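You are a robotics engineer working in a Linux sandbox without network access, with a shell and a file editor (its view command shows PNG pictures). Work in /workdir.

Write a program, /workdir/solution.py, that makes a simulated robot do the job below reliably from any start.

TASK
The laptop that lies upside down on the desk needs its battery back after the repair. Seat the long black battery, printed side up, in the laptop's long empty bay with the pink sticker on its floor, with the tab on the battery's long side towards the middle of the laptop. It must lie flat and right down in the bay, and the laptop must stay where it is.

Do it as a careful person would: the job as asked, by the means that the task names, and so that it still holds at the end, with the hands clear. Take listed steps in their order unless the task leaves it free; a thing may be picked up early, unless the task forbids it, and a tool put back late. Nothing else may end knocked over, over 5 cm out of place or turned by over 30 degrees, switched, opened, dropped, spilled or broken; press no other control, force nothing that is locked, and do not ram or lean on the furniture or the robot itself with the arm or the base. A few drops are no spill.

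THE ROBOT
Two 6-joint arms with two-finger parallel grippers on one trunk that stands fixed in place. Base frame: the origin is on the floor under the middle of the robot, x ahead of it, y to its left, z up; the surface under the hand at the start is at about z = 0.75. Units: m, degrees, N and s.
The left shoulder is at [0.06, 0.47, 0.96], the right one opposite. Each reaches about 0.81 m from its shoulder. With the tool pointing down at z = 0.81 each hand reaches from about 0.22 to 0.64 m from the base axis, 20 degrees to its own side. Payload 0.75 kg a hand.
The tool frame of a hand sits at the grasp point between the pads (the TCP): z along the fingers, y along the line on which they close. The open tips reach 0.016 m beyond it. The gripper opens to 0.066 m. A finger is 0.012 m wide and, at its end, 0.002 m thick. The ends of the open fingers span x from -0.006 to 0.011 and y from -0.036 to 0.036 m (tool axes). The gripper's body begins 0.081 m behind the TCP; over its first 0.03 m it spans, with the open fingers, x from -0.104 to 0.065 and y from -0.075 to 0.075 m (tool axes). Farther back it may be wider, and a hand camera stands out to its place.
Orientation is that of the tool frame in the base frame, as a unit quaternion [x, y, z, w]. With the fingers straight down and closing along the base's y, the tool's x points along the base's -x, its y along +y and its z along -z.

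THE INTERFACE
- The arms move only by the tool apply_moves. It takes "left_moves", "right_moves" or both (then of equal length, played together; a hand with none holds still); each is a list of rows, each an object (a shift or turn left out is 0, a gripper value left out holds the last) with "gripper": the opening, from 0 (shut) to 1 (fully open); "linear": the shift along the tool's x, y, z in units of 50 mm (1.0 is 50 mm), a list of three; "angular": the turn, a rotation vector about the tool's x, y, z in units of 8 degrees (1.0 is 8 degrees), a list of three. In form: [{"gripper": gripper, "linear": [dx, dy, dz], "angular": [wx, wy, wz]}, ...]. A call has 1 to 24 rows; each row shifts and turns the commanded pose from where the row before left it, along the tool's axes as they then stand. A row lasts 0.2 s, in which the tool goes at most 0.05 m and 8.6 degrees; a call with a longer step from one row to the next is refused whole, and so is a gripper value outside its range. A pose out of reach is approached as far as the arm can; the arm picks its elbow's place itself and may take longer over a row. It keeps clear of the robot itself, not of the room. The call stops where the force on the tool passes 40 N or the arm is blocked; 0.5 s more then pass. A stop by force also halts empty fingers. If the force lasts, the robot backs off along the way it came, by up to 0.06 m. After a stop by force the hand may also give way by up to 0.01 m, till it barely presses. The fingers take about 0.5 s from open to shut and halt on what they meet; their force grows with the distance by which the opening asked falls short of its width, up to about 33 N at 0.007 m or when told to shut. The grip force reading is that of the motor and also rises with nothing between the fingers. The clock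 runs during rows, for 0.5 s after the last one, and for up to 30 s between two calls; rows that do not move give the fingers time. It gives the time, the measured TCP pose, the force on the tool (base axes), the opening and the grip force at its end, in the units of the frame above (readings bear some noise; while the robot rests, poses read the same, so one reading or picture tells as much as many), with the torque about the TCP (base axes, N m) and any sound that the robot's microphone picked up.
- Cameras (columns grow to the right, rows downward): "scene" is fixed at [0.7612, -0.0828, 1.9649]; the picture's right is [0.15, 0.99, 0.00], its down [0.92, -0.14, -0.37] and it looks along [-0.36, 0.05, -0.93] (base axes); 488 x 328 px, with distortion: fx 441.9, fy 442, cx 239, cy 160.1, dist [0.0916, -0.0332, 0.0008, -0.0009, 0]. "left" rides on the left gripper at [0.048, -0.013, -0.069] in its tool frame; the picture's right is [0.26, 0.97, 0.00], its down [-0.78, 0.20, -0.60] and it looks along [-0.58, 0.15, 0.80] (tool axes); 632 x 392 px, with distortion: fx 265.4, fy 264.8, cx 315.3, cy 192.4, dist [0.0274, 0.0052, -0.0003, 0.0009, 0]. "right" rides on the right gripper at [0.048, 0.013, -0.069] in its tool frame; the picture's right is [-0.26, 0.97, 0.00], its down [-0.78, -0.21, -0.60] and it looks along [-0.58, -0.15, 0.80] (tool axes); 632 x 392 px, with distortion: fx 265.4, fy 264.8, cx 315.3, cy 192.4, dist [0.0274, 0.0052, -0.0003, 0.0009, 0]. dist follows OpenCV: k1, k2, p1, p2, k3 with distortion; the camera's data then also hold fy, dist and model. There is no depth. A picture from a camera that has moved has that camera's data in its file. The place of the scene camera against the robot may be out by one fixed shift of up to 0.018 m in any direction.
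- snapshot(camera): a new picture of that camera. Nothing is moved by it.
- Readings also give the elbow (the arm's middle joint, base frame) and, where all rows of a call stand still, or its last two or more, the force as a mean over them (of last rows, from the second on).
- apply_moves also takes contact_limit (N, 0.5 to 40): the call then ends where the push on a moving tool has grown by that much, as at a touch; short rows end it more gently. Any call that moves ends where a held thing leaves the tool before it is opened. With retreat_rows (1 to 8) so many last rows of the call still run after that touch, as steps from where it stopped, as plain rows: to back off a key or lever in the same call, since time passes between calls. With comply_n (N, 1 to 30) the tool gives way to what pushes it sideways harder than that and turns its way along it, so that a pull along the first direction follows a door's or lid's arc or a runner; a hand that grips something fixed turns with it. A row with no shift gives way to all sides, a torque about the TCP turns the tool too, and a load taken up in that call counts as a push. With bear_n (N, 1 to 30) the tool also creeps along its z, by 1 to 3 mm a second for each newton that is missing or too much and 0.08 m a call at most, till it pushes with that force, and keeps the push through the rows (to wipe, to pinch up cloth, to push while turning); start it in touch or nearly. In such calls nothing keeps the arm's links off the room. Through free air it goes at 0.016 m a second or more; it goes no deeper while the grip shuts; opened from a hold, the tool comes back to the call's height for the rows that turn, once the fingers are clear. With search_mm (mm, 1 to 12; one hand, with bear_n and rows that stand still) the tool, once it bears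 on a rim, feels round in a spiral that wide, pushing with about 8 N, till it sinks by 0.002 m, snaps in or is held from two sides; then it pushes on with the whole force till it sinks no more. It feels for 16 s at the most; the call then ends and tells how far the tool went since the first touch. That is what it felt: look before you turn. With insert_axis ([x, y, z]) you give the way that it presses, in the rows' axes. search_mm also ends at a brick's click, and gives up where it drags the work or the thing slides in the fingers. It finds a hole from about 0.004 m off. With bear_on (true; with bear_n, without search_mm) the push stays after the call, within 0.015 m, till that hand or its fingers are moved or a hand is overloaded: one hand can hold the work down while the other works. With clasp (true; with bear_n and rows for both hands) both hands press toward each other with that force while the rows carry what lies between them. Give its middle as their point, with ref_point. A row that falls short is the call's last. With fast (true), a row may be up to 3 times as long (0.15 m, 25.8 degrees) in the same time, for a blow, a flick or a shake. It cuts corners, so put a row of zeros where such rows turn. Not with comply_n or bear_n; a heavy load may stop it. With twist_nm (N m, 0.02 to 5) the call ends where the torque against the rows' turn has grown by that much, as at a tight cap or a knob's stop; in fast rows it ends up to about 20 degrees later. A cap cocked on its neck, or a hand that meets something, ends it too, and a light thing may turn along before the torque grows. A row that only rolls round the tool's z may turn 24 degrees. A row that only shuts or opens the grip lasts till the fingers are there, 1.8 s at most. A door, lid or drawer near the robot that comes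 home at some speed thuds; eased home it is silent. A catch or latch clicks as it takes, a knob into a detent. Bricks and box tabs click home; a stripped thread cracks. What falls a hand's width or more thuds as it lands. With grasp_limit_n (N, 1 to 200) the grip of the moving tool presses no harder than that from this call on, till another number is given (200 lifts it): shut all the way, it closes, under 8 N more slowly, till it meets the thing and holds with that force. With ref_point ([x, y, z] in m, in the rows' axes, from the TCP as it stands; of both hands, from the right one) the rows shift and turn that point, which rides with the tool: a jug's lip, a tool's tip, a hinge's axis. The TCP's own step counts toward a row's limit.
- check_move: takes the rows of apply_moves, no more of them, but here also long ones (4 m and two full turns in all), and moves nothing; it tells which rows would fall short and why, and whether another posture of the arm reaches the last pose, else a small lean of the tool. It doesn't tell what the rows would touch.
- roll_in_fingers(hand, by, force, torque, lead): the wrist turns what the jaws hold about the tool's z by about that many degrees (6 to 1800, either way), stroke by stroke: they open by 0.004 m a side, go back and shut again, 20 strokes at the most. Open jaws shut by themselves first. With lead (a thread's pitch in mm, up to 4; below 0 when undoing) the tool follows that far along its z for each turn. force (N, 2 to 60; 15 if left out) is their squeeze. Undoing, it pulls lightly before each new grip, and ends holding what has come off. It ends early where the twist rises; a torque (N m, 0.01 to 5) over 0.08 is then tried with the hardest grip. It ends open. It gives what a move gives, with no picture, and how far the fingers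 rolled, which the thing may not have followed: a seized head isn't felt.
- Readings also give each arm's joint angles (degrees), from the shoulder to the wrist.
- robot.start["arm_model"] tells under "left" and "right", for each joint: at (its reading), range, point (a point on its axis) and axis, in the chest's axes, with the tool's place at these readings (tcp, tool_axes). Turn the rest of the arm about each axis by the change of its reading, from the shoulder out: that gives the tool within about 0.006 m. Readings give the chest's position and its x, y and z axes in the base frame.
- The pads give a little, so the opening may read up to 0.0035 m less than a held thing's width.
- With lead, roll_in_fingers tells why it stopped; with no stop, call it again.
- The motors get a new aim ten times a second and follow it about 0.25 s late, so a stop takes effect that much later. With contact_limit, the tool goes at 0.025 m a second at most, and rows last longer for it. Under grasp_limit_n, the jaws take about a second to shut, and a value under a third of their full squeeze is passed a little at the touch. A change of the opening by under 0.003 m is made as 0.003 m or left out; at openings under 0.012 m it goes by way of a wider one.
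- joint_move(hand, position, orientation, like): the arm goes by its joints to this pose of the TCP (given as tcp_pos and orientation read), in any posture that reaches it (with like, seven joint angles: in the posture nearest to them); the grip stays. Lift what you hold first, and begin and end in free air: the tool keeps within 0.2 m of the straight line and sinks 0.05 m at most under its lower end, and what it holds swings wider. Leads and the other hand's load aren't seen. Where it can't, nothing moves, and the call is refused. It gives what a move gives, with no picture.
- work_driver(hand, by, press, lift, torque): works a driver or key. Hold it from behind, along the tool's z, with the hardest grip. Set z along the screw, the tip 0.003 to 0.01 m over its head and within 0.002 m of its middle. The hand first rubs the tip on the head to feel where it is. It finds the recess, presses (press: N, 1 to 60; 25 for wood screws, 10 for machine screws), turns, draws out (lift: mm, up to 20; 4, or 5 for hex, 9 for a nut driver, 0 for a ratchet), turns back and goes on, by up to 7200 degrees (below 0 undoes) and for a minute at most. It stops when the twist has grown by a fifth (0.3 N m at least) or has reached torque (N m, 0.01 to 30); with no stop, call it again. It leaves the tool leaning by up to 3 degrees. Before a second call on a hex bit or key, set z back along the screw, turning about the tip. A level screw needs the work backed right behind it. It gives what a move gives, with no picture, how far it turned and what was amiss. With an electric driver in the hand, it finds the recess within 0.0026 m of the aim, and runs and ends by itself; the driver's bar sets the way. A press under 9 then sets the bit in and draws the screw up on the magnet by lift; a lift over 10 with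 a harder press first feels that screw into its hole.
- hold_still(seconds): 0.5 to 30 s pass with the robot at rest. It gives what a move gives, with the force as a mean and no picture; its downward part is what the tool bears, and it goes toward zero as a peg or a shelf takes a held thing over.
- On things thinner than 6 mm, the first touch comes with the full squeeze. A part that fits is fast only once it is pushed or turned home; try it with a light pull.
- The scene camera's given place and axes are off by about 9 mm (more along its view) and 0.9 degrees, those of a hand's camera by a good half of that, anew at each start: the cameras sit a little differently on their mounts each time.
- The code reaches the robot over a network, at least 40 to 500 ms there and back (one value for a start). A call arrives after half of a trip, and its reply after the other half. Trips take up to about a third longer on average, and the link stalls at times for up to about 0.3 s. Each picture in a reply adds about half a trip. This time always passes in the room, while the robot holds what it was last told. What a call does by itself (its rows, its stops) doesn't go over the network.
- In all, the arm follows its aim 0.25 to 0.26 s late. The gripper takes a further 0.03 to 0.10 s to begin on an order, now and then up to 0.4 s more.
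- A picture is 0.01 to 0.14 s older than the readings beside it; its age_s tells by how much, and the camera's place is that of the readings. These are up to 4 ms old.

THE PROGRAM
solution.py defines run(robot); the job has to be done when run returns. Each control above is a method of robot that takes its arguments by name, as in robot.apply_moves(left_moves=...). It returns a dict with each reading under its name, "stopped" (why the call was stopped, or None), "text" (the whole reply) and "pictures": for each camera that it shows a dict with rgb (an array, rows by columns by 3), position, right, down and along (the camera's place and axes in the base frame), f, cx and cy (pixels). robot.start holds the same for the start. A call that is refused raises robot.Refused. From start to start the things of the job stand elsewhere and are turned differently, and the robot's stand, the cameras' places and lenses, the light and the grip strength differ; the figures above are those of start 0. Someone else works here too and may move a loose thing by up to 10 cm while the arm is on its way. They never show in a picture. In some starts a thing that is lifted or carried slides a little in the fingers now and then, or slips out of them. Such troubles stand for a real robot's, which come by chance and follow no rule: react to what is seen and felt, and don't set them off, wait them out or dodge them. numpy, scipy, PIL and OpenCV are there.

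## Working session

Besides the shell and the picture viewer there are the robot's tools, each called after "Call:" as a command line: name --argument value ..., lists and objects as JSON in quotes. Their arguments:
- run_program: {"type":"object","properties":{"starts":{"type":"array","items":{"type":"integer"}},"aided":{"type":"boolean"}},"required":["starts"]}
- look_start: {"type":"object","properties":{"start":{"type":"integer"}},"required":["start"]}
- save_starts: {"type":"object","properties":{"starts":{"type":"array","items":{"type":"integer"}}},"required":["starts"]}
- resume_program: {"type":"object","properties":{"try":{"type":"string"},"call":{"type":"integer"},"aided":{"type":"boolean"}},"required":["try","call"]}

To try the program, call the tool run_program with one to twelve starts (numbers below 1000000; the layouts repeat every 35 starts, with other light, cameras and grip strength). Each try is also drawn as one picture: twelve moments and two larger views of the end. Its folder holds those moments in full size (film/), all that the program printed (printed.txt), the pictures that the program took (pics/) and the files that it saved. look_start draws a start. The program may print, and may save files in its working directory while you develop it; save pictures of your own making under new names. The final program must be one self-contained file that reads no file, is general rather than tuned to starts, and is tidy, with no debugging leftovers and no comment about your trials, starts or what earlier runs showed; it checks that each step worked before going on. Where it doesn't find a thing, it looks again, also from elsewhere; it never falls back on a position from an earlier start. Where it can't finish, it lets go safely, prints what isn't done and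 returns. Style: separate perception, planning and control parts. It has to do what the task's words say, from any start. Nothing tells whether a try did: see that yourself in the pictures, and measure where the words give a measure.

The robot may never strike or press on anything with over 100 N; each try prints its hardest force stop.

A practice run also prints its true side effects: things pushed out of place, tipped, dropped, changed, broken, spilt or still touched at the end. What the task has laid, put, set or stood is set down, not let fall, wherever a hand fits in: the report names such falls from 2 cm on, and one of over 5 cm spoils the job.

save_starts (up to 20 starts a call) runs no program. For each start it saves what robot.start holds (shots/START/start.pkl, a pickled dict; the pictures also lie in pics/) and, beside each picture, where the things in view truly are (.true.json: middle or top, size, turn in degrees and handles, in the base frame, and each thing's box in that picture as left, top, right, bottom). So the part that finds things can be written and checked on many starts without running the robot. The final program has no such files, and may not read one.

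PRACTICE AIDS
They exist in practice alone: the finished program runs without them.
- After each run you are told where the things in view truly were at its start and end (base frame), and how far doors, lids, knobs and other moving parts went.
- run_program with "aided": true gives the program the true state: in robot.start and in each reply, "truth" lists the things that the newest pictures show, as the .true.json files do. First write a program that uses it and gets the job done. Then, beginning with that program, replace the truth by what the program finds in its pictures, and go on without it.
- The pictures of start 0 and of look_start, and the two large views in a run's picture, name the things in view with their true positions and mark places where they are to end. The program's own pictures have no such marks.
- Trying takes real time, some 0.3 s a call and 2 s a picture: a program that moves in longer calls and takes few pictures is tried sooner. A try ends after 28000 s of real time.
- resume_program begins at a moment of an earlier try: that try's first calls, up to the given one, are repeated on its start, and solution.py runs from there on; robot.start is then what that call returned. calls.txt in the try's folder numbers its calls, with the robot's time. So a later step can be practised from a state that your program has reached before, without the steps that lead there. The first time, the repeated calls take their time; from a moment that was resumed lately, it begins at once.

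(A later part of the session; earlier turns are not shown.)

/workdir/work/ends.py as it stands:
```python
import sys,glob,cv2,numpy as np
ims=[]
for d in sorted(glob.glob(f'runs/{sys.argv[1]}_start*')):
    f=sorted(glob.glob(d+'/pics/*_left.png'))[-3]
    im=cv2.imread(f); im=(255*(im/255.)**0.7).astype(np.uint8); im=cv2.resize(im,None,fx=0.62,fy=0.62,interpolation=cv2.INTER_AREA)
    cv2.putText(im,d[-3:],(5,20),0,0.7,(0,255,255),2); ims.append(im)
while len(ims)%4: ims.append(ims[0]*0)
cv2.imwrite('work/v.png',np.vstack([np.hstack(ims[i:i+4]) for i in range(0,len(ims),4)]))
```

View /workdir/work/v.png

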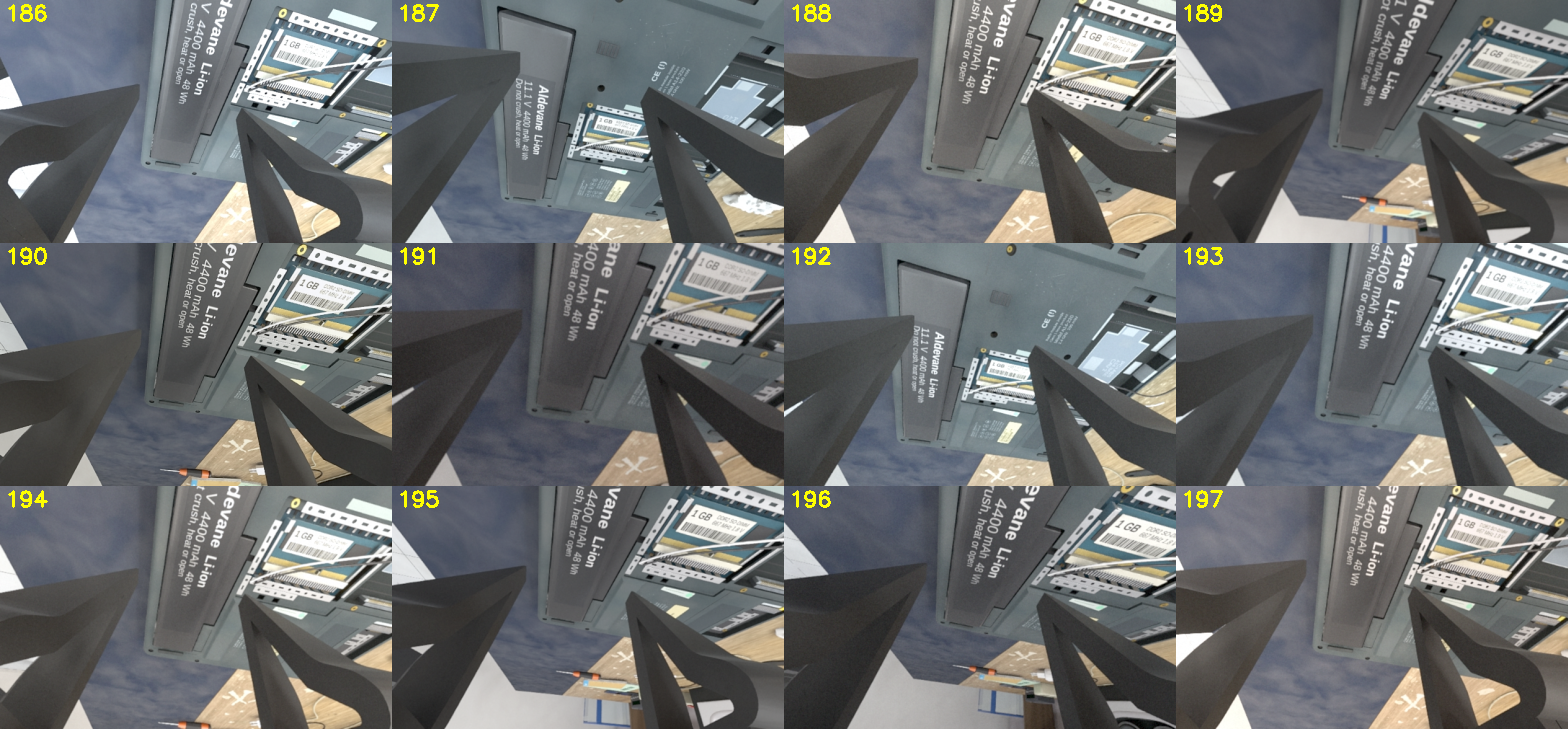

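Call:
run_program --starts '[198,199,200,201,202,203,204,205,206,207,208,209]'

```text
start 198: the program ran to its end; ended at 234 s after 122 calls; force stops 0; side effects: none; picture: runs/048_start198/film.png
truly, at the start (base frame, m): laptop battery middle [0.372, -0.159, 0.759], turned 79.0 degrees; battery bay top [0.43, 0.177, 0.766], turned -90.0 degrees; memory clip on the battery side middle [0.48, 0.22, 0.777], slid to 0.0 (shut 0.0, open 0.004); battery lock slider middle [0.461, 0.275, 0.777], slid to 0.0 (shut 0.0, open 0.006); blue memory module middle [0.515, 0.209, 0.775], turned -90.0 degrees; laptop middle [0.52, 0.217, 0.771], turned -90.0 degrees; laptop lid middle [0.52, 0.217, 0.754], turned to -0.0 degrees (shut 0.0, open 130.0); white antenna wire middle [0.574, 0.212, 0.782]; black antenna wire middle [0.578, 0.215, 0.782]; cross head screwdriver middle [0.523, -0.3, 0.758], turned -90.0 degrees
truly, at the end (base frame, m): laptop battery middle [0.435, 0.177, 0.775], turned -90.0 degrees; battery bay top [0.43, 0.177, 0.766], turned -90.0 degrees; battery lock slider middle [0.461, 0.275, 0.777], slid to 0.0 (shut 0.0, open 0.006); memory clip on the battery side middle [0.48, 0.22, 0.777], slid to 0.0 (shut 0.0, open 0.004); laptop middle [0.52, 0.217, 0.771], turned -90.0 degrees; cross head screwdriver middle [0.523, -0.3, 0.758], turned -90.0 degrees; blue memory module middle [0.515, 0.209, 0.775], turned -90.0 degrees; laptop lid middle [0.52, 0.217, 0.754], turned to -0.0 degrees (shut 0.0, open 130.0); brown notebook cover middle [0.636, -0.386, 0.765], turned to -0.0 degrees (shut 0.0, open 180.0); brown notebook middle [0.636, -0.385, 0.761], turned -78.0 degrees; white antenna wire middle [0.574, 0.212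, 0.782]; black antenna wire middle [0.578, 0.215, 0.782]; green notebook cover middle [0.689, -0.436, 0.757], turned to -0.0 degrees (shut 0.0, open 180.0); green notebook middle [0.689, -0.435, 0.753], turned -94.0 degrees
truly, parts that move: memory clip on the battery side slides from 0 (shut) to 4 (open) mm: 0 at the start, 0 to 0 on the way, 0 at the end; battery lock slider slides from 0 (shut) to 6 (open) mm: 0 at the start, 0 to 6 on the way, 0 at the end; laptop lid turns from 0 (shut) to 130 (open) degrees: -0 at the start, -0 to -0 on the way, -0 at the end; brown notebook cover turns from 0 (shut) to 180 (open) degrees: -0 at the start, -0 to -0 on the way, -0 at the end; green notebook cover turns from 0 (shut) to 180 (open) degrees: -0 at the start, -0 to -0 on the way, -0 at the end; memory clip on the disk side slides from 0 (shut) to 4 (open) mm: 0 at the start, 0 to 0 on the way, 0 at the end
Setback: the battery slipped out of the fingers.
Setback: the battery has been moved.
The battery is seated and its lock is shut again.

start 199: the program ran to its end; ended at 216 s after 134 calls; force stops 0; side effects: none; picture: runs/048_start199/film.png
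truly, at the start (base frame, m): laptop battery middle [0.416, -0.277, 0.759], turned 24.0 degrees; battery bay top [0.43, 0.077, 0.766], turned -90.0 degrees; memory clip on the battery side middle [0.48, 0.12, 0.777], slid to 0.0 (shut 0.0, open 0.004); battery lock slider middle [0.461, 0.175, 0.777], slid to 0.0 (shut 0.0, open 0.006); blue memory module middle [0.515, 0.109, 0.775], turned -90.0 degrees; laptop middle [0.52, 0.117, 0.771], turned -90.0 degrees; laptop lid middle [0.52, 0.117, 0.754], turned to -0.0 degrees (shut 0.0, open 130.0); white antenna wire middle [0.574, 0.112, 0.782]; cross head screwdriver middle [0.523, -0.4, 0.758], turned -90.0 degrees; black antenna wire middle [0.578, 0.115, 0.782]
truly, at the end (base frame, m): laptop battery middle [0.435, 0.077, 0.775], turned -90.0 degrees; battery bay top [0.43, 0.077, 0.766], turned -90.0 degrees; cross head screwdriver middle [0.523, -0.4, 0.758], turned -90.0 degrees; battery lock slider middle [0.461, 0.175, 0.777], slid to -0.0 (shut 0.0, open 0.006); brown notebook cover middle [0.636, -0.486, 0.765], turned to -0.0 degrees (shut 0.0, open 180.0); brown notebook middle [0.636, -0.485, 0.761], turned -78.0 degrees; memory clip on the battery side middle [0.48, 0.12, 0.777], slid to 0.0 (shut 0.0, open 0.004); laptop middle [0.52, 0.117, 0.771], turned -90.0 degrees; blue memory module middle [0.515, 0.109, 0.775], turned -90.0 degrees; laptop lid middle [0.52, 0.117, 0.754], turned to -0.0 degrees (shut 0.0, open 130.0); green notebook cover middle [0.689, -0.536, 0.757], turned to -0.0 degrees (shut 0.0, open 180.0); green notebook middle [0.689, -0.535, 0.753], turned -94.0 degrees
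truly, parts that move: memory clip on the battery side slides from 0 (shut) to 4 (open) mm: 0 at the start, 0 to 0 on the way, 0 at the end; battery lock slider slides from 0 (shut) to 6 (open) mm: 0 at the start, 0 to 6 on the way, -0 at the end; laptop lid turns from 0 (shut) to 130 (open) degrees: -0 at the start, -0 to -0 on the way, -0 at the end; brown notebook cover turns from 0 (shut) to 180 (open) degrees: -0 at the start, -0 to -0 on the way, -0 at the end; green notebook cover turns from 0 (shut) to 180 (open) degrees: -0 at the start, -0 to -0 on the way, -0 at the end; memory clip on the disk side slides from 0 (shut) to 4 (open) mm: 0 at the start, 0 to 0 on the way, 0 at the end
The battery is seated and its lock is shut again.

start 200: the program ran to its end; ended at 233 s after 124 calls; force stops 0; side effects: none; picture: runs/048_start200/film.png
truly, at the start (base frame, m): laptop battery middle [0.387, -0.14, 0.759], turned 120.0 degrees; battery bay top [0.38, 0.178, 0.766], turned -90.0 degrees; cross head screwdriver middle [0.474, -0.3, 0.758], turned -90.0 degrees; battery lock slider middle [0.411, 0.275, 0.777], slid to 0.0 (shut 0.0, open 0.006); blue memory module middle [0.465, 0.21, 0.775], turned -90.0 degrees; laptop middle [0.47, 0.218, 0.771], turned -90.0 degrees; laptop lid middle [0.47, 0.217, 0.754], turned to -0.0 degrees (shut 0.0, open 130.0); white antenna wire middle [0.524, 0.212, 0.782]; black antenna wire middle [0.528, 0.215, 0.782]; usb charger middle [0.654, -0.188, 0.764], turned 124.0 degrees; brown notebook cover middle [0.586, -0.385, 0.765], turned to -0.0 degrees (shut 0.0, open 180.0); brown notebook middle [0.586, -0.385, 0.761], turned -78.0 degrees; white usb plug middle [0.692, -0.163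, 0.764], turned 124.0 degrees
truly, at the end (base frame, m): laptop battery middle [0.385, 0.177, 0.775], turned -90.0 degrees; battery bay top [0.38, 0.177, 0.766], turned -90.0 degrees; battery lock slider middle [0.411, 0.275, 0.777], slid to -0.0 (shut 0.0, open 0.006); memory clip on the battery side middle [0.43, 0.22, 0.777], slid to 0.0 (shut 0.0, open 0.004); laptop middle [0.47, 0.217, 0.771], turned -90.0 degrees; cross head screwdriver middle [0.474, -0.3, 0.758], turned -90.0 degrees; blue memory module middle [0.465, 0.209, 0.775], turned -90.0 degrees; brown notebook cover middle [0.586, -0.385, 0.765], turned to -0.0 degrees (shut 0.0, open 180.0); brown notebook middle [0.586, -0.385, 0.761], turned -78.0 degrees; white antenna wire middle [0.524, 0.212, 0.782]; black antenna wire middle [0.528, 0.215, 0.782]; green notebook cover middle [0.639, -0.435, 0.757], turned to -0.0 degrees (shut 0.0, open 180.0); green notebook middle [0.639, -0.435, 0.753], turned -94.0 degrees
truly, parts that move: battery lock slider slides from 0 (shut) to 6 (open) mm: 0 at the start, 0 to 6 on the way, -0 at the end; laptop lid turns from 0 (shut) to 130 (open) degrees: -0 at the start, -0 to -0 on the way, -0 at the end; brown notebook cover turns from 0 (shut) to 180 (open) degrees: -0 at the start, -0 to -0 on the way, -0 at the end; green notebook cover turns from 0 (shut) to 180 (open) degrees: -0 at the start, -0 to -0 on the way, -0 at the end; memory clip on the battery side slides from 0 (shut) to 4 (open) mm: 0 at the start, 0 to 0 on the way, 0 at the end; memory clip on the disk side slides from 0 (shut) to 4 (open) mm: 0 at the start, 0 to 0 on the way, 0 at the end
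The battery is seated and its lock is shut again.

start 201: the program ran to its end; ended at 340 s after 163 calls; force stops 0; side effects: none; picture: runs/048_start201/film.png
truly, at the start (base frame, m): laptop battery middle [0.393, -0.21, 0.759], turned 131.0 degrees; battery bay top [0.43, 0.077, 0.766], turned -90.0 degrees; case screw middle [0.406, -0.04, 0.777], turned -90.0 degrees; memory clip on the battery side middle [0.48, 0.12, 0.777], slid to 0.0 (shut 0.0, open 0.004); battery lock slider middle [0.461, 0.175, 0.777], slid to 0.0 (shut 0.0, open 0.006); blue memory module middle [0.515, 0.109, 0.775], turned -90.0 degrees; laptop middle [0.52, 0.117, 0.771], turned -90.0 degrees; laptop lid middle [0.52, 0.117, 0.754], turned to -0.0 degrees (shut 0.0, open 130.0); white antenna wire middle [0.574, 0.112, 0.782]; black antenna wire middle [0.578, 0.115, 0.782]; cross head screwdriver middle [0.523, -0.4, 0.758], turned -90.0 degrees; usb charger middle [0.704, -0.288, 0.764], turned 124.0 degrees; white usb plug middle [0.742, -0.263, 0.764], turned 124.0 degrees; brown notebook cover middle [0.636, -0.486, 0.765], turned to -0.0 degrees (shut 0.0, open 180.0); brown notebook middle [0.636, -0.485, 0.761], turned -78.0 degrees
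truly, at the end (base frame, m): laptop battery middle [0.435, 0.077, 0.775], turned -90.0 degrees; battery bay top [0.43, 0.077, 0.766], turned -90.0 degrees; cross head screwdriver middle [0.523, -0.4, 0.758], turned -90.0 degrees; battery lock slider middle [0.461, 0.175, 0.777], slid to 0.0 (shut 0.0, open 0.006); brown notebook cover middle [0.636, -0.486, 0.765], turned to -0.0 degrees (shut 0.0, open 180.0); brown notebook middle [0.636, -0.485, 0.761], turned -78.0 degrees; memory clip on the battery side middle [0.48, 0.12, 0.777], slid to 0.0 (shut 0.0, open 0.004); laptop middle [0.52, 0.117, 0.771], turned -90.0 degrees; blue memory module middle [0.515, 0.109, 0.775], turned -90.0 degrees; green notebook cover middle [0.689, -0.536, 0.757], turned to -0.0 degrees (shut 0.0, open 180.0); laptop lid middle [0.52, 0.117, 0.754], turned to -0.0 degrees (shut 0.0, open 130.0); green notebook middle [0.689, -0.535, 0.753], turned -94.0 degrees
truly, parts that move: memory clip on the battery side slides from 0 (shut) to 4 (open) mm: 0 at the start, 0 to 0 on the way, 0 at the end; battery lock slider slides from 0 (shut) to 6 (open) mm: 0 at the start, 0 to 6 on the way, 0 at the end; laptop lid turns from 0 (shut) to 130 (open) degrees: -0 at the start, -0 to -0 on the way, -0 at the end; brown notebook cover turns from 0 (shut) to 180 (open) degrees: -0 at the start, -0 to -0 on the way, -0 at the end; green notebook cover turns from 0 (shut) to 180 (open) degrees: -0 at the start, -0 to -0 on the way, -0 at the end; memory clip on the disk side slides from 0 (shut) to 4 (open) mm: 0 at the start, 0 to 0 on the way, 0 at the end
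Setback: the battery slipped out of the fingers.
The battery is seated and its lock is shut again.

start 202: the program ran to its end; ended at 184 s after 106 calls; force stops 0; side effects: none; picture: runs/048_start202/film.png
truly, at the start (base frame, m): laptop battery middle [0.518, -0.194, 0.759], turned 43.0 degrees; battery bay top [0.43, 0.128, 0.766], turned -90.0 degrees; cross head screwdriver middle [0.524, -0.35, 0.758], turned -90.0 degrees; memory clip on the battery side middle [0.48, 0.17, 0.777], slid to 0.0 (shut 0.0, open 0.004); battery lock slider middle [0.461, 0.225, 0.777], slid to 0.0 (shut 0.0, open 0.006); blue memory module middle [0.515, 0.16, 0.775], turned -90.0 degrees; laptop middle [0.52, 0.168, 0.771], turned -90.0 degrees; laptop lid middle [0.52, 0.167, 0.754], turned to -0.0 degrees (shut 0.0, open 130.0); white antenna wire middle [0.574, 0.162, 0.782]; black antenna wire middle [0.578, 0.165, 0.782]; brown notebook cover middle [0.636, -0.435, 0.765], turned to -0.0 degrees (shut 0.0, open 180.0); brown notebook middle [0.636, -0.435, 0.761], turned -78.0 degrees; usb charger middle [0.704, -0.238, 0.764], turned 124.0 degrees; white usb plug middle [0.742, -0.213, 0.764], turned 124.0 degrees; green notebook cover middle [0.689, -0.485, 0.757], turned to -0.0 degrees (shut 0.0, open 180.0); green notebook middle [0.689, -0.485, 0.753], turned -94.0 degrees
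truly, at the end (base frame, m): laptop battery middle [0.435, 0.128, 0.775], turned -90.0 degrees; battery bay top [0.43, 0.127, 0.766], turned -90.0 degrees; battery lock slider middle [0.461, 0.225, 0.777], slid to -0.0 (shut 0.0, open 0.006); cross head screwdriver middle [0.524, -0.35, 0.758], turned -90.0 degrees; memory clip on the battery side middle [0.48, 0.17, 0.777], slid to 0.0 (shut 0.0, open 0.004); laptop middle [0.52, 0.167, 0.771], turned -90.0 degrees; brown notebook cover middle [0.636, -0.435, 0.765], turned to -0.0 degrees (shut 0.0, open 180.0); brown notebook middle [0.636, -0.435, 0.761], turned -78.0 degrees; blue memory module middle [0.515, 0.159, 0.775], turned -90.0 degrees; laptop lid middle [0.52, 0.167, 0.754], turned to -0.0 degrees (shut 0.0, open 130.0); white antenna wire middle [0.574, 0.162, 0.782]; black antenna wire middle [0.578, 0.165, 0.782]; green notebook cover middle [0.689, -0.485, 0.757], turned to -0.0 degrees (shut 0.0, open 180.0); green notebook middle [0.689, -0.485, 0.753], turned -94.0 degrees
truly, parts that move: memory clip on the battery side slides from 0 (shut) to 4 (open) mm: 0 at the start, 0 to 0 on the way, 0 at the end; battery lock slider slides from 0 (shut) to 6 (open) mm: 0 at the start, 0 to 6 on the way, -0 at the end; laptop lid turns from 0 (shut) to 130 (open) degrees: -0 at the start, -0 to -0 on the way, -0 at the end; brown notebook cover turns from 0 (shut) to 180 (open) degrees: -0 at the start, -0 to -0 on the way, -0 at the end; green notebook cover turns from 0 (shut) to 180 (open) degrees: -0 at the start, -0 to -0 on the way, -0 at the end; memory clip on the disk side slides from 0 (shut) to 4 (open) mm: 0 at the start, 0 to 0 on the way, 0 at the end
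The battery is seated and its lock is shut again.

start 203: the program ran to its end; ended at 308 s after 153 calls; force stops 0; side effects: none; picture: runs/048_start203/film.png
truly, at the start (base frame, m): laptop battery middle [0.509, -0.175, 0.759], turned 131.0 degrees; battery bay top [0.43, 0.178, 0.766], turned -90.0 degrees; memory clip on the battery side middle [0.48, 0.22, 0.777], slid to 0.0 (shut 0.0, open 0.004); battery lock slider middle [0.461, 0.275, 0.777], slid to 0.0 (shut 0.0, open 0.006); blue memory module middle [0.515, 0.21, 0.775], turned -90.0 degrees; laptop middle [0.52, 0.218, 0.771], turned -90.0 degrees; laptop lid middle [0.52, 0.217, 0.754], turned to -0.0 degrees (shut 0.0, open 130.0); white antenna wire middle [0.574, 0.212, 0.782]; cross head screwdriver middle [0.524, -0.3, 0.758], turned -90.0 degrees; black antenna wire middle [0.578, 0.215, 0.782]
truly, at the end (base frame, m): laptop battery middle [0.435, 0.177, 0.775], turned -90.0 degrees; battery bay top [0.43, 0.177, 0.766], turned -90.0 degrees; battery lock slider middle [0.461, 0.275, 0.777], slid to -0.0 (shut 0.0, open 0.006); memory clip on the battery side middle [0.48, 0.22, 0.777], slid to 0.0 (shut 0.0, open 0.004); laptop middle [0.52, 0.217, 0.771], turned -90.0 degrees; cross head screwdriver middle [0.524, -0.3, 0.758], turned -90.0 degrees; blue memory module middle [0.515, 0.209, 0.775], turned -90.0 degrees; laptop lid middle [0.52, 0.217, 0.754], turned to -0.0 degrees (shut 0.0, open 130.0); white antenna wire middle [0.574, 0.212, 0.782]; black antenna wire middle [0.578, 0.215, 0.782]; brown notebook cover middle [0.636, -0.385, 0.765], turned to -0.0 degrees (shut 0.0, open 180.0); brown notebook middle [0.636, -0.385, 0.761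], turned -78.0 degrees; green notebook cover middle [0.689, -0.435, 0.757], turned to -0.0 degrees (shut 0.0, open 180.0); green notebook middle [0.689, -0.435, 0.753], turned -94.0 degrees
truly, parts that move: memory clip on the battery side slides from 0 (shut) to 4 (open) mm: 0 at the start, 0 to 0 on the way, 0 at the end; battery lock slider slides from 0 (shut) to 6 (open) mm: 0 at the start, 0 to 6 on the way, -0 at the end; laptop lid turns from 0 (shut) to 130 (open) degrees: -0 at the start, -0 to -0 on the way, -0 at the end; brown notebook cover turns from 0 (shut) to 180 (open) degrees: -0 at the start, -0 to -0 on the way, -0 at the end; green notebook cover turns from 0 (shut) to 180 (open) degrees: -0 at the start, -0 to -0 on the way, -0 at the end; memory clip on the disk side slides from 0 (shut) to 4 (open) mm: 0 at the start, 0 to 0 on the way, 0 at the end
The battery is seated and its lock is shut again.

start 204: the program ran to its end; ended at 336 s after 179 calls; force stops 0; side effects: none; picture: runs/048_start204/film.png
truly, at the start (base frame, m): laptop battery middle [0.274, -0.122, 0.759], turned 96.0 degrees; battery bay top [0.38, 0.127, 0.766], turned -90.0 degrees; memory clip on the battery side middle [0.43, 0.17, 0.777], slid to 0.0 (shut 0.0, open 0.004); battery lock slider middle [0.411, 0.225, 0.777], slid to 0.0 (shut 0.0, open 0.006); blue memory module middle [0.465, 0.159, 0.775], turned -90.0 degrees; laptop middle [0.47, 0.167, 0.771], turned -90.0 degrees; laptop lid middle [0.47, 0.167, 0.754], turned to -0.0 degrees (shut 0.0, open 130.0); white antenna wire middle [0.524, 0.162, 0.782]; black antenna wire middle [0.528, 0.165, 0.782]
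truly, at the end (base frame, m): laptop battery middle [0.385, 0.127, 0.775], turned -90.0 degrees; battery bay top [0.38, 0.127, 0.766], turned -90.0 degrees; cross head screwdriver middle [0.473, -0.35, 0.758], turned -90.0 degrees; battery lock slider middle [0.411, 0.225, 0.777], slid to 0.0 (shut 0.0, open 0.006); brown notebook cover middle [0.586, -0.436, 0.765], turned to -0.0 degrees (shut 0.0, open 180.0); brown notebook middle [0.586, -0.435, 0.761], turned -78.0 degrees; memory clip on the battery side middle [0.43, 0.17, 0.777], slid to 0.0 (shut 0.0, open 0.004); laptop middle [0.47, 0.167, 0.771], turned -90.0 degrees; blue memory module middle [0.465, 0.159, 0.775], turned -90.0 degrees; laptop lid middle [0.47, 0.167, 0.754], turned to -0.0 degrees (shut 0.0, open 130.0); green notebook cover middle [0.639, -0.486, 0.757], turned to -0.0 degrees (shut 0.0, open 180.0); white antenna wire middle [0.524, 0.162, 0.782]; black antenna wire middle [0.528, 0.165, 0.782]; green notebook middle [0.639, -0.485, 0.753], turned -94.0 degrees
truly, parts that move: memory clip on the battery side slides from 0 (shut) to 4 (open) mm: 0 at the start, 0 to 0 on the way, 0 at the end; battery lock slider slides from 0 (shut) to 6 (open) mm: 0 at the start, 0 to 6 on the way, 0 at the end; laptop lid turns from 0 (shut) to 130 (open) degrees: -0 at the start, -0 to -0 on the way, -0 at the end; brown notebook cover turns from 0 (shut) to 180 (open) degrees: -0 at the start, -0 to -0 on the way, -0 at the end; green notebook cover turns from 0 (shut) to 180 (open) degrees: -0 at the start, -0 to -0 on the way, -0 at the end; memory clip on the disk side slides from 0 (shut) to 4 (open) mm: 0 at the start, 0 to 0 on the way, 0 at the end
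Setback: the battery went out of sight.
Setback: the battery slipped out of the fingers.
Setback: the battery slipped out of the fingers.
The battery is seated and its lock is shut again.

start 205: the program ran to its end; ended at 221 s after 108 calls; force stops 0; side effects: none; picture: runs/048_start205/film.png
truly, at the start (base frame, m): laptop battery middle [0.343, -0.056, 0.759], turned -93.0 degrees; battery bay top [0.43, 0.128, 0.766], turned -90.0 degrees; battery lock slider middle [0.461, 0.225, 0.777], slid to 0.0 (shut 0.0, open 0.006); memory clip on the battery side middle [0.48, 0.17, 0.777], slid to 0.0 (shut 0.0, open 0.004); blue memory module middle [0.515, 0.16, 0.775], turned -90.0 degrees; laptop middle [0.52, 0.168, 0.771], turned -90.0 degrees; laptop lid middle [0.52, 0.167, 0.754], turned to -0.0 degrees (shut 0.0, open 130.0); white antenna wire middle [0.574, 0.162, 0.782]; black antenna wire middle [0.578, 0.165, 0.782]; cross head screwdriver middle [0.524, -0.35, 0.758], turned -90.0 degrees
truly, at the end (base frame, m): laptop battery middle [0.435, 0.127, 0.775], turned -90.0 degrees; battery bay top [0.43, 0.127, 0.766], turned -90.0 degrees; battery lock slider middle [0.461, 0.225, 0.777], slid to 0.0 (shut 0.0, open 0.006); cross head screwdriver middle [0.524, -0.35, 0.758], turned -90.0 degrees; memory clip on the battery side middle [0.48, 0.17, 0.777], slid to 0.0 (shut 0.0, open 0.004); laptop middle [0.52, 0.167, 0.771], turned -90.0 degrees; brown notebook cover middle [0.636, -0.435, 0.765], turned to -0.0 degrees (shut 0.0, open 180.0); brown notebook middle [0.636, -0.435, 0.761], turned -78.0 degrees; blue memory module middle [0.515, 0.159, 0.775], turned -90.0 degrees; white antenna wire middle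 [0.574, 0.162, 0.782]; black antenna wire middle [0.578, 0.165, 0.782]; green notebook cover middle [0.689, -0.485, 0.757], turned to -0.0 degrees (shut 0.0, open 180.0); green notebook middle [0.689, -0.485, 0.753], turned -94.0 degrees
truly, parts that move: battery lock slider slides from 0 (shut) to 6 (open) mm: 0 at the start, 0 to 6 on the way, 0 at the end; memory clip on the battery side slides from 0 (shut) to 4 (open) mm: 0 at the start, 0 to 0 on the way, 0 at the end; laptop lid turns from 0 (shut) to 130 (open) degrees: -0 at the start, -0 to -0 on the way, -0 at the end; brown notebook cover turns from 0 (shut) to 180 (open) degrees: -0 at the start, -0 to -0 on the way, -0 at the end; green notebook cover turns from 0 (shut) to 180 (open) degrees: -0 at the start, -0 to -0 on the way, -0 at the end; memory clip on the disk side slides from 0 (shut) to 4 (open) mm: 0 at the start, 0 to 0 on the way, 0 at the end
Setback: the battery slipped out of the fingers.
Setback: the battery has been moved.
The battery is seated and its lock is shut again.

start 206: the program ran to its end; ended at 182 s after 115 calls; force stops 0; side effects: none; picture: runs/048_start206/film.png
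truly, at the start (base frame, m): laptop battery middle [0.531, -0.198, 0.759], turned -82.0 degrees; battery bay top [0.48, 0.077, 0.766], turned -90.0 degrees; memory clip on the battery side middle [0.53, 0.12, 0.777], slid to 0.0 (shut 0.0, open 0.004); battery lock slider middle [0.511, 0.175, 0.777], slid to 0.0 (shut 0.0, open 0.006); blue memory module middle [0.565, 0.109, 0.775], turned -90.0 degrees; laptop middle [0.57, 0.117, 0.771], turned -90.0 degrees; laptop lid middle [0.57, 0.117, 0.754], turned to -0.0 degrees (shut 0.0, open 130.0); white antenna wire middle [0.624, 0.112, 0.782]; black antenna wire middle [0.628, 0.115, 0.782]; cross head screwdriver middle [0.573, -0.4, 0.758], turned -90.0 degrees
truly, at the end (base frame, m): laptop battery middle [0.485, 0.077, 0.775], turned -90.0 degrees; battery bay top [0.48, 0.077, 0.766], turned -90.0 degrees; cross head screwdriver middle [0.573, -0.4, 0.758], turned -90.0 degrees; battery lock slider middle [0.511, 0.175, 0.777], slid to 0.0001 (shut 0.0, open 0.006); brown notebook cover middle [0.686, -0.486, 0.765], turned to -0.0 degrees (shut 0.0, open 180.0); brown notebook middle [0.686, -0.485, 0.761], turned -78.0 degrees; memory clip on the battery side middle [0.53, 0.12, 0.777], slid to 0.0 (shut 0.0, open 0.004); laptop middle [0.57, 0.117, 0.771], turned -90.0 degrees
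truly, parts that move: memory clip on the battery side slides from 0 (shut) to 4 (open) mm: 0 at the start, 0 to 0 on the way, 0 at the end; battery lock slider slides from 0 (shut) to 6 (open) mm: 0 at the start, 0 to 6 on the way, 0.1 at the end; laptop lid turns from 0 (shut) to 130 (open) degrees: -0 at the start, -0 to -0 on the way, -0 at the end; brown notebook cover turns from 0 (shut) to 180 (open) degrees: -0 at the start, -0 to -0 on the way, -0 at the end; memory clip on the disk side slides from 0 (shut) to 4 (open) mm: 0 at the start, 0 to 0 on the way, 0 at the end
The battery is seated and its lock is shut again.

start 207: the program ran to its end; ended at 350 s after 172 calls; force stops 0; side effects: none; picture: runs/048_start207/film.png
truly, at the start (base frame, m): laptop battery middle [0.42, -0.183, 0.759], turned -162.0 degrees; battery bay top [0.48, 0.128, 0.766], turned -90.0 degrees; battery lock slider middle [0.511, 0.225, 0.777], slid to 0.0 (shut 0.0, open 0.006); blue memory module middle [0.565, 0.16, 0.775], turned -90.0 degrees; cross head screwdriver middle [0.574, -0.35, 0.758], turned -90.0 degrees; laptop middle [0.57, 0.168, 0.771], turned -90.0 degrees; laptop lid middle [0.57, 0.167, 0.754], turned to -0.0 degrees (shut 0.0, open 130.0)
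truly, at the end (base frame, m): laptop battery middle [0.485, 0.127, 0.775], turned -90.0 degrees; battery bay top [0.48, 0.127, 0.766], turned -90.0 degrees; battery lock slider middle [0.511, 0.225, 0.777], slid to 0.0 (shut 0.0, open 0.006); cross head screwdriver middle [0.574, -0.35, 0.758], turned -90.0 degrees; memory clip on the battery side middle [0.53, 0.17, 0.777], slid to 0.0 (shut 0.0, open 0.004); laptop middle [0.57, 0.167, 0.771], turned -90.0 degrees; blue memory module middle [0.565, 0.159, 0.775], turned -90.0 degrees; brown notebook cover middle [0.686, -0.435, 0.765], turned to -0.0 degrees (shut 0.0, open 180.0); brown notebook middle [0.686, -0.435, 0.761], turned -78.0 degrees
truly, parts that move: battery lock slider slides from 0 (shut) to 6 (open) mm: 0 at the start, 0 to 6 on the way, 0 at the end; laptop lid turns from 0 (shut) to 130 (open) degrees: -0 at the start, -0 to -0 on the way, -0 at the end; brown notebook cover turns from 0 (shut) to 180 (open) degrees: -0 at the start, -0 to -0 on the way, -0 at the end; memory clip on the battery side slides from 0 (shut) to 4 (open) mm: 0 at the start, 0 to 0 on the way, 0 at the end; memory clip on the disk side slides from 0 (shut) to 4 (open) mm: 0 at the start, 0 to 0 on the way, 0 at the end; green notebook cover turns from 0 (shut) to 180 (open) degrees: -0 at the start, -0 to -0 on the way, -0 at the end
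Setback: the battery slipped out of the fingers.
Setback: the battery slipped out of the fingers.
The battery is seated and its lock is shut again.

start 208: the program ran to its end; ended at 307 s after 164 calls; force stops 0; side effects: none; picture: runs/048_start208/film.png
truly, at the start (base frame, m): laptop battery middle [0.524, -0.165, 0.759], turned 47.0 degrees; battery bay top [0.48, 0.077, 0.766], turned -90.0 degrees; battery lock slider middle [0.511, 0.175, 0.777], slid to 0.0 (shut 0.0, open 0.006); blue memory module middle [0.565, 0.109, 0.775], turned -90.0 degrees; laptop middle [0.57, 0.117, 0.771], turned -90.0 degrees; laptop lid middle [0.57, 0.117, 0.754], turned to -0.0 degrees (shut 0.0, open 130.0); white antenna wire middle [0.624, 0.112, 0.782]; black antenna wire middle [0.628, 0.115, 0.782]
truly, at the end (base frame, m): laptop battery middle [0.485, 0.077, 0.775], turned -90.0 degrees; battery bay top [0.48, 0.077, 0.766], turned -90.0 degrees; cross head screwdriver middle [0.573, -0.4, 0.758], turned -90.0 degrees; battery lock slider middle [0.511, 0.175, 0.777], slid to 0.0 (shut 0.0, open 0.006); brown notebook cover middle [0.686, -0.486, 0.765], turned to -0.0 degrees (shut 0.0, open 180.0); memory clip on the battery side middle [0.53, 0.12, 0.777], slid to 0.0 (shut 0.0, open 0.004); brown notebook middle [0.686, -0.485, 0.761], turned -78.0 degrees; laptop middle [0.57, 0.117, 0.771], turned -90.0 degrees
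truly, parts that move: battery lock slider slides from 0 (shut) to 6 (open) mm: 0 at the start, 0 to 6 on the way, 0 at the end; laptop lid turns from 0 (shut) to 130 (open) degrees: -0 at the start, -0 to -0 on the way, -0 at the end; brown notebook cover turns from 0 (shut) to 180 (open) degrees: -0 at the start, -0 to -0 on the way, -0 at the end; memory clip on the battery side slides from 0 (shut) to 4 (open) mm: 0 at the start, 0 to 0 on the way, 0 at the end; memory clip on the disk side slides from 0 (shut) to 4 (open) mm: 0 at the start, 0 to 0 on the way, 0 at the end
Setback: the battery went out of sight.
Setback: the battery slipped out of the fingers.
Setback: the battery slipped out of the fingers.
The battery is seated and its lock is shut again.

start 209: the program ran to its end; ended at 184 s after 97 calls; force stops 0; side effects: none; picture: runs/048_start209/film.png
truly, at the start (base frame, m): laptop battery middle [0.271, -0.05, 0.759], turned 108.0 degrees; battery bay top [0.38, 0.128, 0.766], turned -90.0 degrees; memory clip on the battery side middle [0.43, 0.17, 0.777], slid to 0.0 (shut 0.0, open 0.004); battery lock slider middle [0.411, 0.225, 0.777], slid to 0.0 (shut 0.0, open 0.006); blue memory module middle [0.465, 0.16, 0.775], turned -90.0 degrees; laptop middle [0.47, 0.168, 0.771], turned -90.0 degrees; laptop lid middle [0.47, 0.167, 0.754], turned to -0.0 degrees (shut 0.0, open 130.0); white antenna wire middle [0.524, 0.162, 0.782]; black antenna wire middle [0.528, 0.165, 0.782]
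truly, at the end (base frame, m): laptop battery middle [0.385, 0.127, 0.775], turned -90.0 degrees; battery bay top [0.38, 0.127, 0.766], turned -90.0 degrees; cross head screwdriver middle [0.474, -0.35, 0.758], turned -90.0 degrees; battery lock slider middle [0.411, 0.225, 0.777], slid to 0.0 (shut 0.0, open 0.006); brown notebook cover middle [0.586, -0.435, 0.765], turned to -0.0 degrees (shut 0.0, open 180.0); brown notebook middle [0.586, -0.435, 0.761], turned -78.0 degrees; memory clip on the battery side middle [0.43, 0.17, 0.777], slid to 0.0 (shut 0.0, open 0.004); laptop middle [0.47, 0.168, 0.771], turned -90.0 degrees; blue memory module middle [0.465, 0.16, 0.775], turned -90.0 degrees; laptop lid middle [0.47, 0.167, 0.754], turned to -0.0 degrees (shut 0.0, open 130.0); white antenna wire middle [0.524, 0.162, 0.782]; black antenna wire middle [0.528, 0.165, 0.782]; green notebook cover middle [0.639, -0.485, 0.757], turned to -0.0 degrees (shut 0.0, open 180.0); green notebook middle [0.639, -0.485, 0.753], turned -94.0 degrees
truly, parts that move: memory clip on the battery side slides from 0 (shut) to 4 (open) mm: 0 at the start, 0 to 0 on the way, 0 at the end; battery lock slider slides from 0 (shut) to 6 (open) mm: 0 at the start, 0 to 6 on the way, 0 at the end; laptop lid turns from 0 (shut) to 130 (open) degrees: -0 at the start, -0 to -0 on the way, -0 at the end; brown notebook cover turns from 0 (shut) to 180 (open) degrees: -0 at the start, -0 to -0 on the way, -0 at the end; green notebook cover turns from 0 (shut) to 180 (open) degrees: -0 at the start, -0 to -0 on the way, -0 at the end; memory clip on the disk side slides from 0 (shut) to 4 (open) mm: 0 at the start, 0 to 0 on the way, 0 at the end
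The battery is seated and its lock is shut again.
```

Call:
run_program --starts '[210]'

```text
start 210: the program ran to its end; ended at 252 s after 139 calls; force stops 0; side effects: none; picture: runs/049_start210/film.png
truly, at the start (base frame, m): laptop battery middle [0.452, -0.169, 0.759], turned -61.0 degrees; battery bay top [0.43, 0.128, 0.766], turned -90.0 degrees; battery lock slider middle [0.461, 0.225, 0.777], slid to 0.0 (shut 0.0, open 0.006); memory clip on the battery side middle [0.48, 0.17, 0.777], slid to 0.0 (shut 0.0, open 0.004); blue memory module middle [0.515, 0.16, 0.775], turned -90.0 degrees; laptop middle [0.52, 0.168, 0.771], turned -90.0 degrees; laptop lid middle [0.52, 0.167, 0.754], turned to -0.0 degrees (shut 0.0, open 130.0); white antenna wire middle [0.574, 0.162, 0.782]; black antenna wire middle [0.578, 0.165, 0.782]
truly, at the end (base frame, m): laptop battery middle [0.436, 0.127, 0.775], turned -90.0 degrees; battery bay top [0.431, 0.127, 0.766], turned -90.0 degrees; battery lock slider middle [0.462, 0.225, 0.777], slid to 0.0 (shut 0.0, open 0.006); cross head screwdriver middle [0.524, -0.35, 0.758], turned -90.0 degrees; memory clip on the battery side middle [0.481, 0.17, 0.777], slid to 0.0 (shut 0.0, open 0.004); laptop middle [0.521, 0.167, 0.771], turned -90.0 degrees; brown notebook cover middle [0.636, -0.435, 0.765], turned to -0.0 degrees (shut 0.0, open 180.0); brown notebook middle [0.636, -0.435, 0.761], turned -78.0 degrees; blue memory module middle [0.516, 0.159, 0.775], turned -90.0 degrees; laptop lid middle [0.521, 0.167, 0.754], turned to -0.0 degrees (shut 0.0, open 130.0); white antenna wire middle [0.575, 0.162, 0.782]; black antenna wire middle [0.579, 0.165, 0.782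]; green notebook cover middle [0.689, -0.485, 0.757], turned to -0.0 degrees (shut 0.0, open 180.0); green notebook middle [0.689, -0.485, 0.753], turned -94.0 degrees
truly, parts that move: battery lock slider slides from 0 (shut) to 6 (open) mm: 0 at the start, 0 to 6 on the way, 0 at the end; memory clip on the battery side slides from 0 (shut) to 4 (open) mm: 0 at the start, 0 to 0 on the way, 0 at the end; laptop lid turns from 0 (shut) to 130 (open) degrees: -0 at the start, -0 to -0 on the way, -0 at the end; brown notebook cover turns from 0 (shut) to 180 (open) degrees: -0 at the start, -0 to -0 on the way, -0 at the end; green notebook cover turns from 0 (shut) to 180 (open) degrees: -0 at the start, -0 to -0 on the way, -0 at the end; memory clip on the disk side slides from 0 (shut) to 4 (open) mm: 0 at the start, 0 to 0 on the way, 0 at the end
Setback: the battery went out of sight.
The battery is seated and its lock is shut again.
```

```bash
cd /workdir; python3 work/ends.py '04[89]'; md5sum solution.py; for d in runs/04[6-9]_start*; do cmp -s $d/solution.py solution.py || echo "differs $d"; done; ls -d runs/04[6-9]_start* | wc -l; cat runs/04[6-9]_start*/printed.txt | sort | uniq -c; echo "tries with slips: $(grep -l slipped runs/04[6-9]_start*/printed.txt | wc -l)"; echo "tries with moved/out of sight: $(grep -l -E 'moved|out of sight' runs/04[6-9]_start*/printed.txt | wc -l)"
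```

```text
f91a0c994aa0ce2de02f099acf4f06c1  solution.py
35
      4 Setback: the battery has been moved.
     20 Setback: the battery slipped out of the fingers.
      8 Setback: the battery went out of sight.
     35 The battery is seated and its lock is shut again.
tries with slips: 12
tries with moved/out of sight: 12
```

View /workdir/work/v.png

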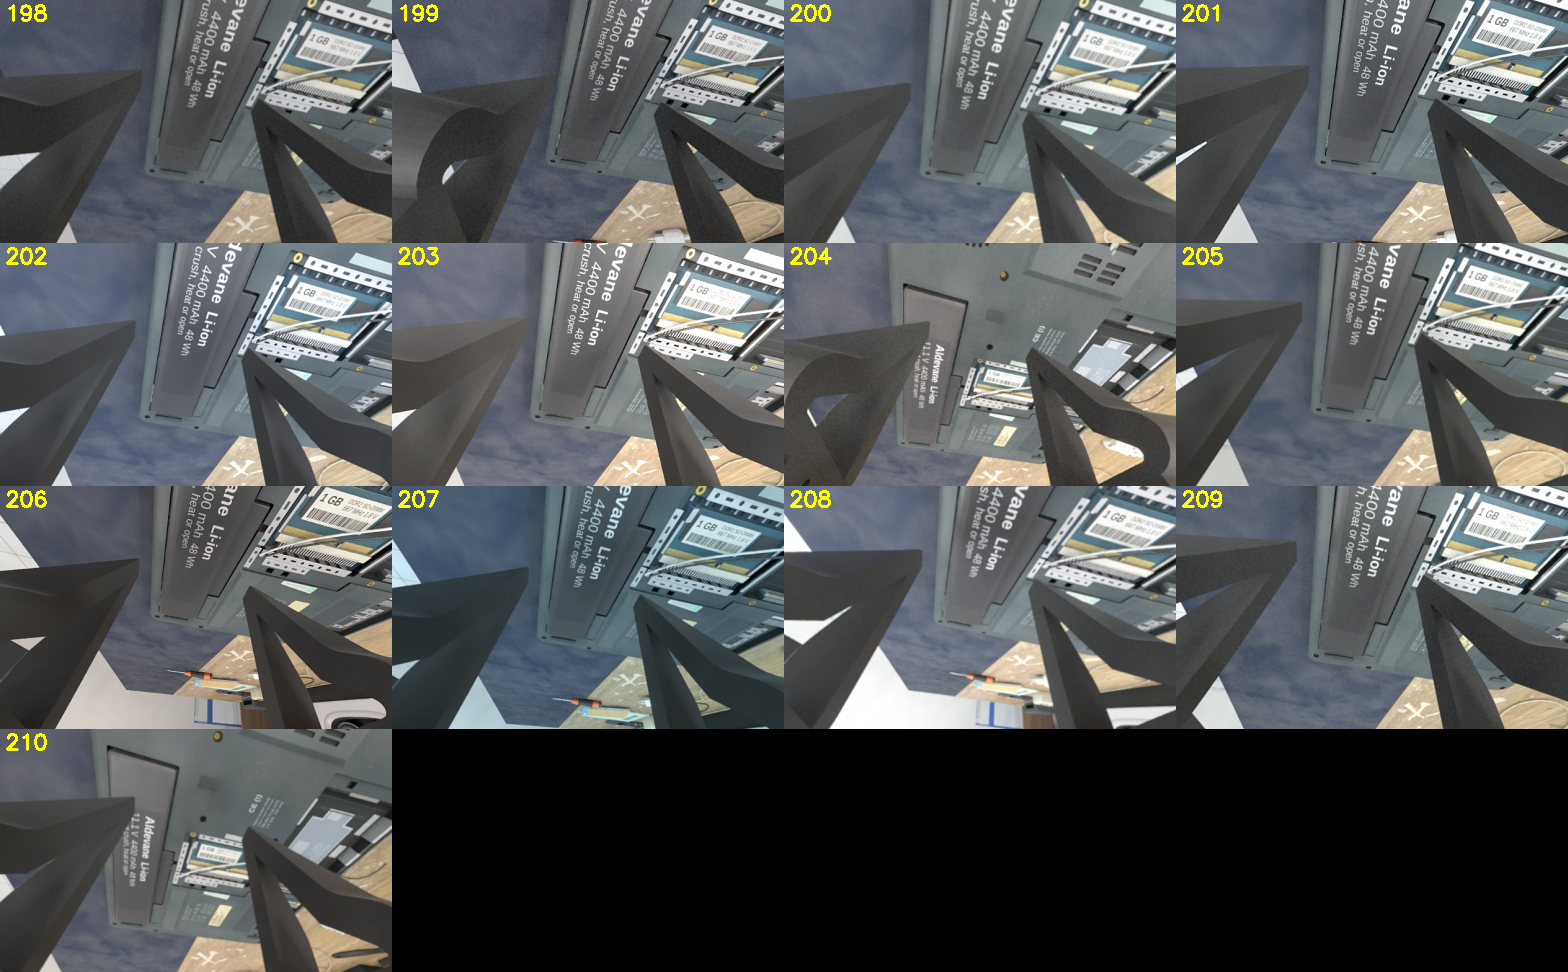

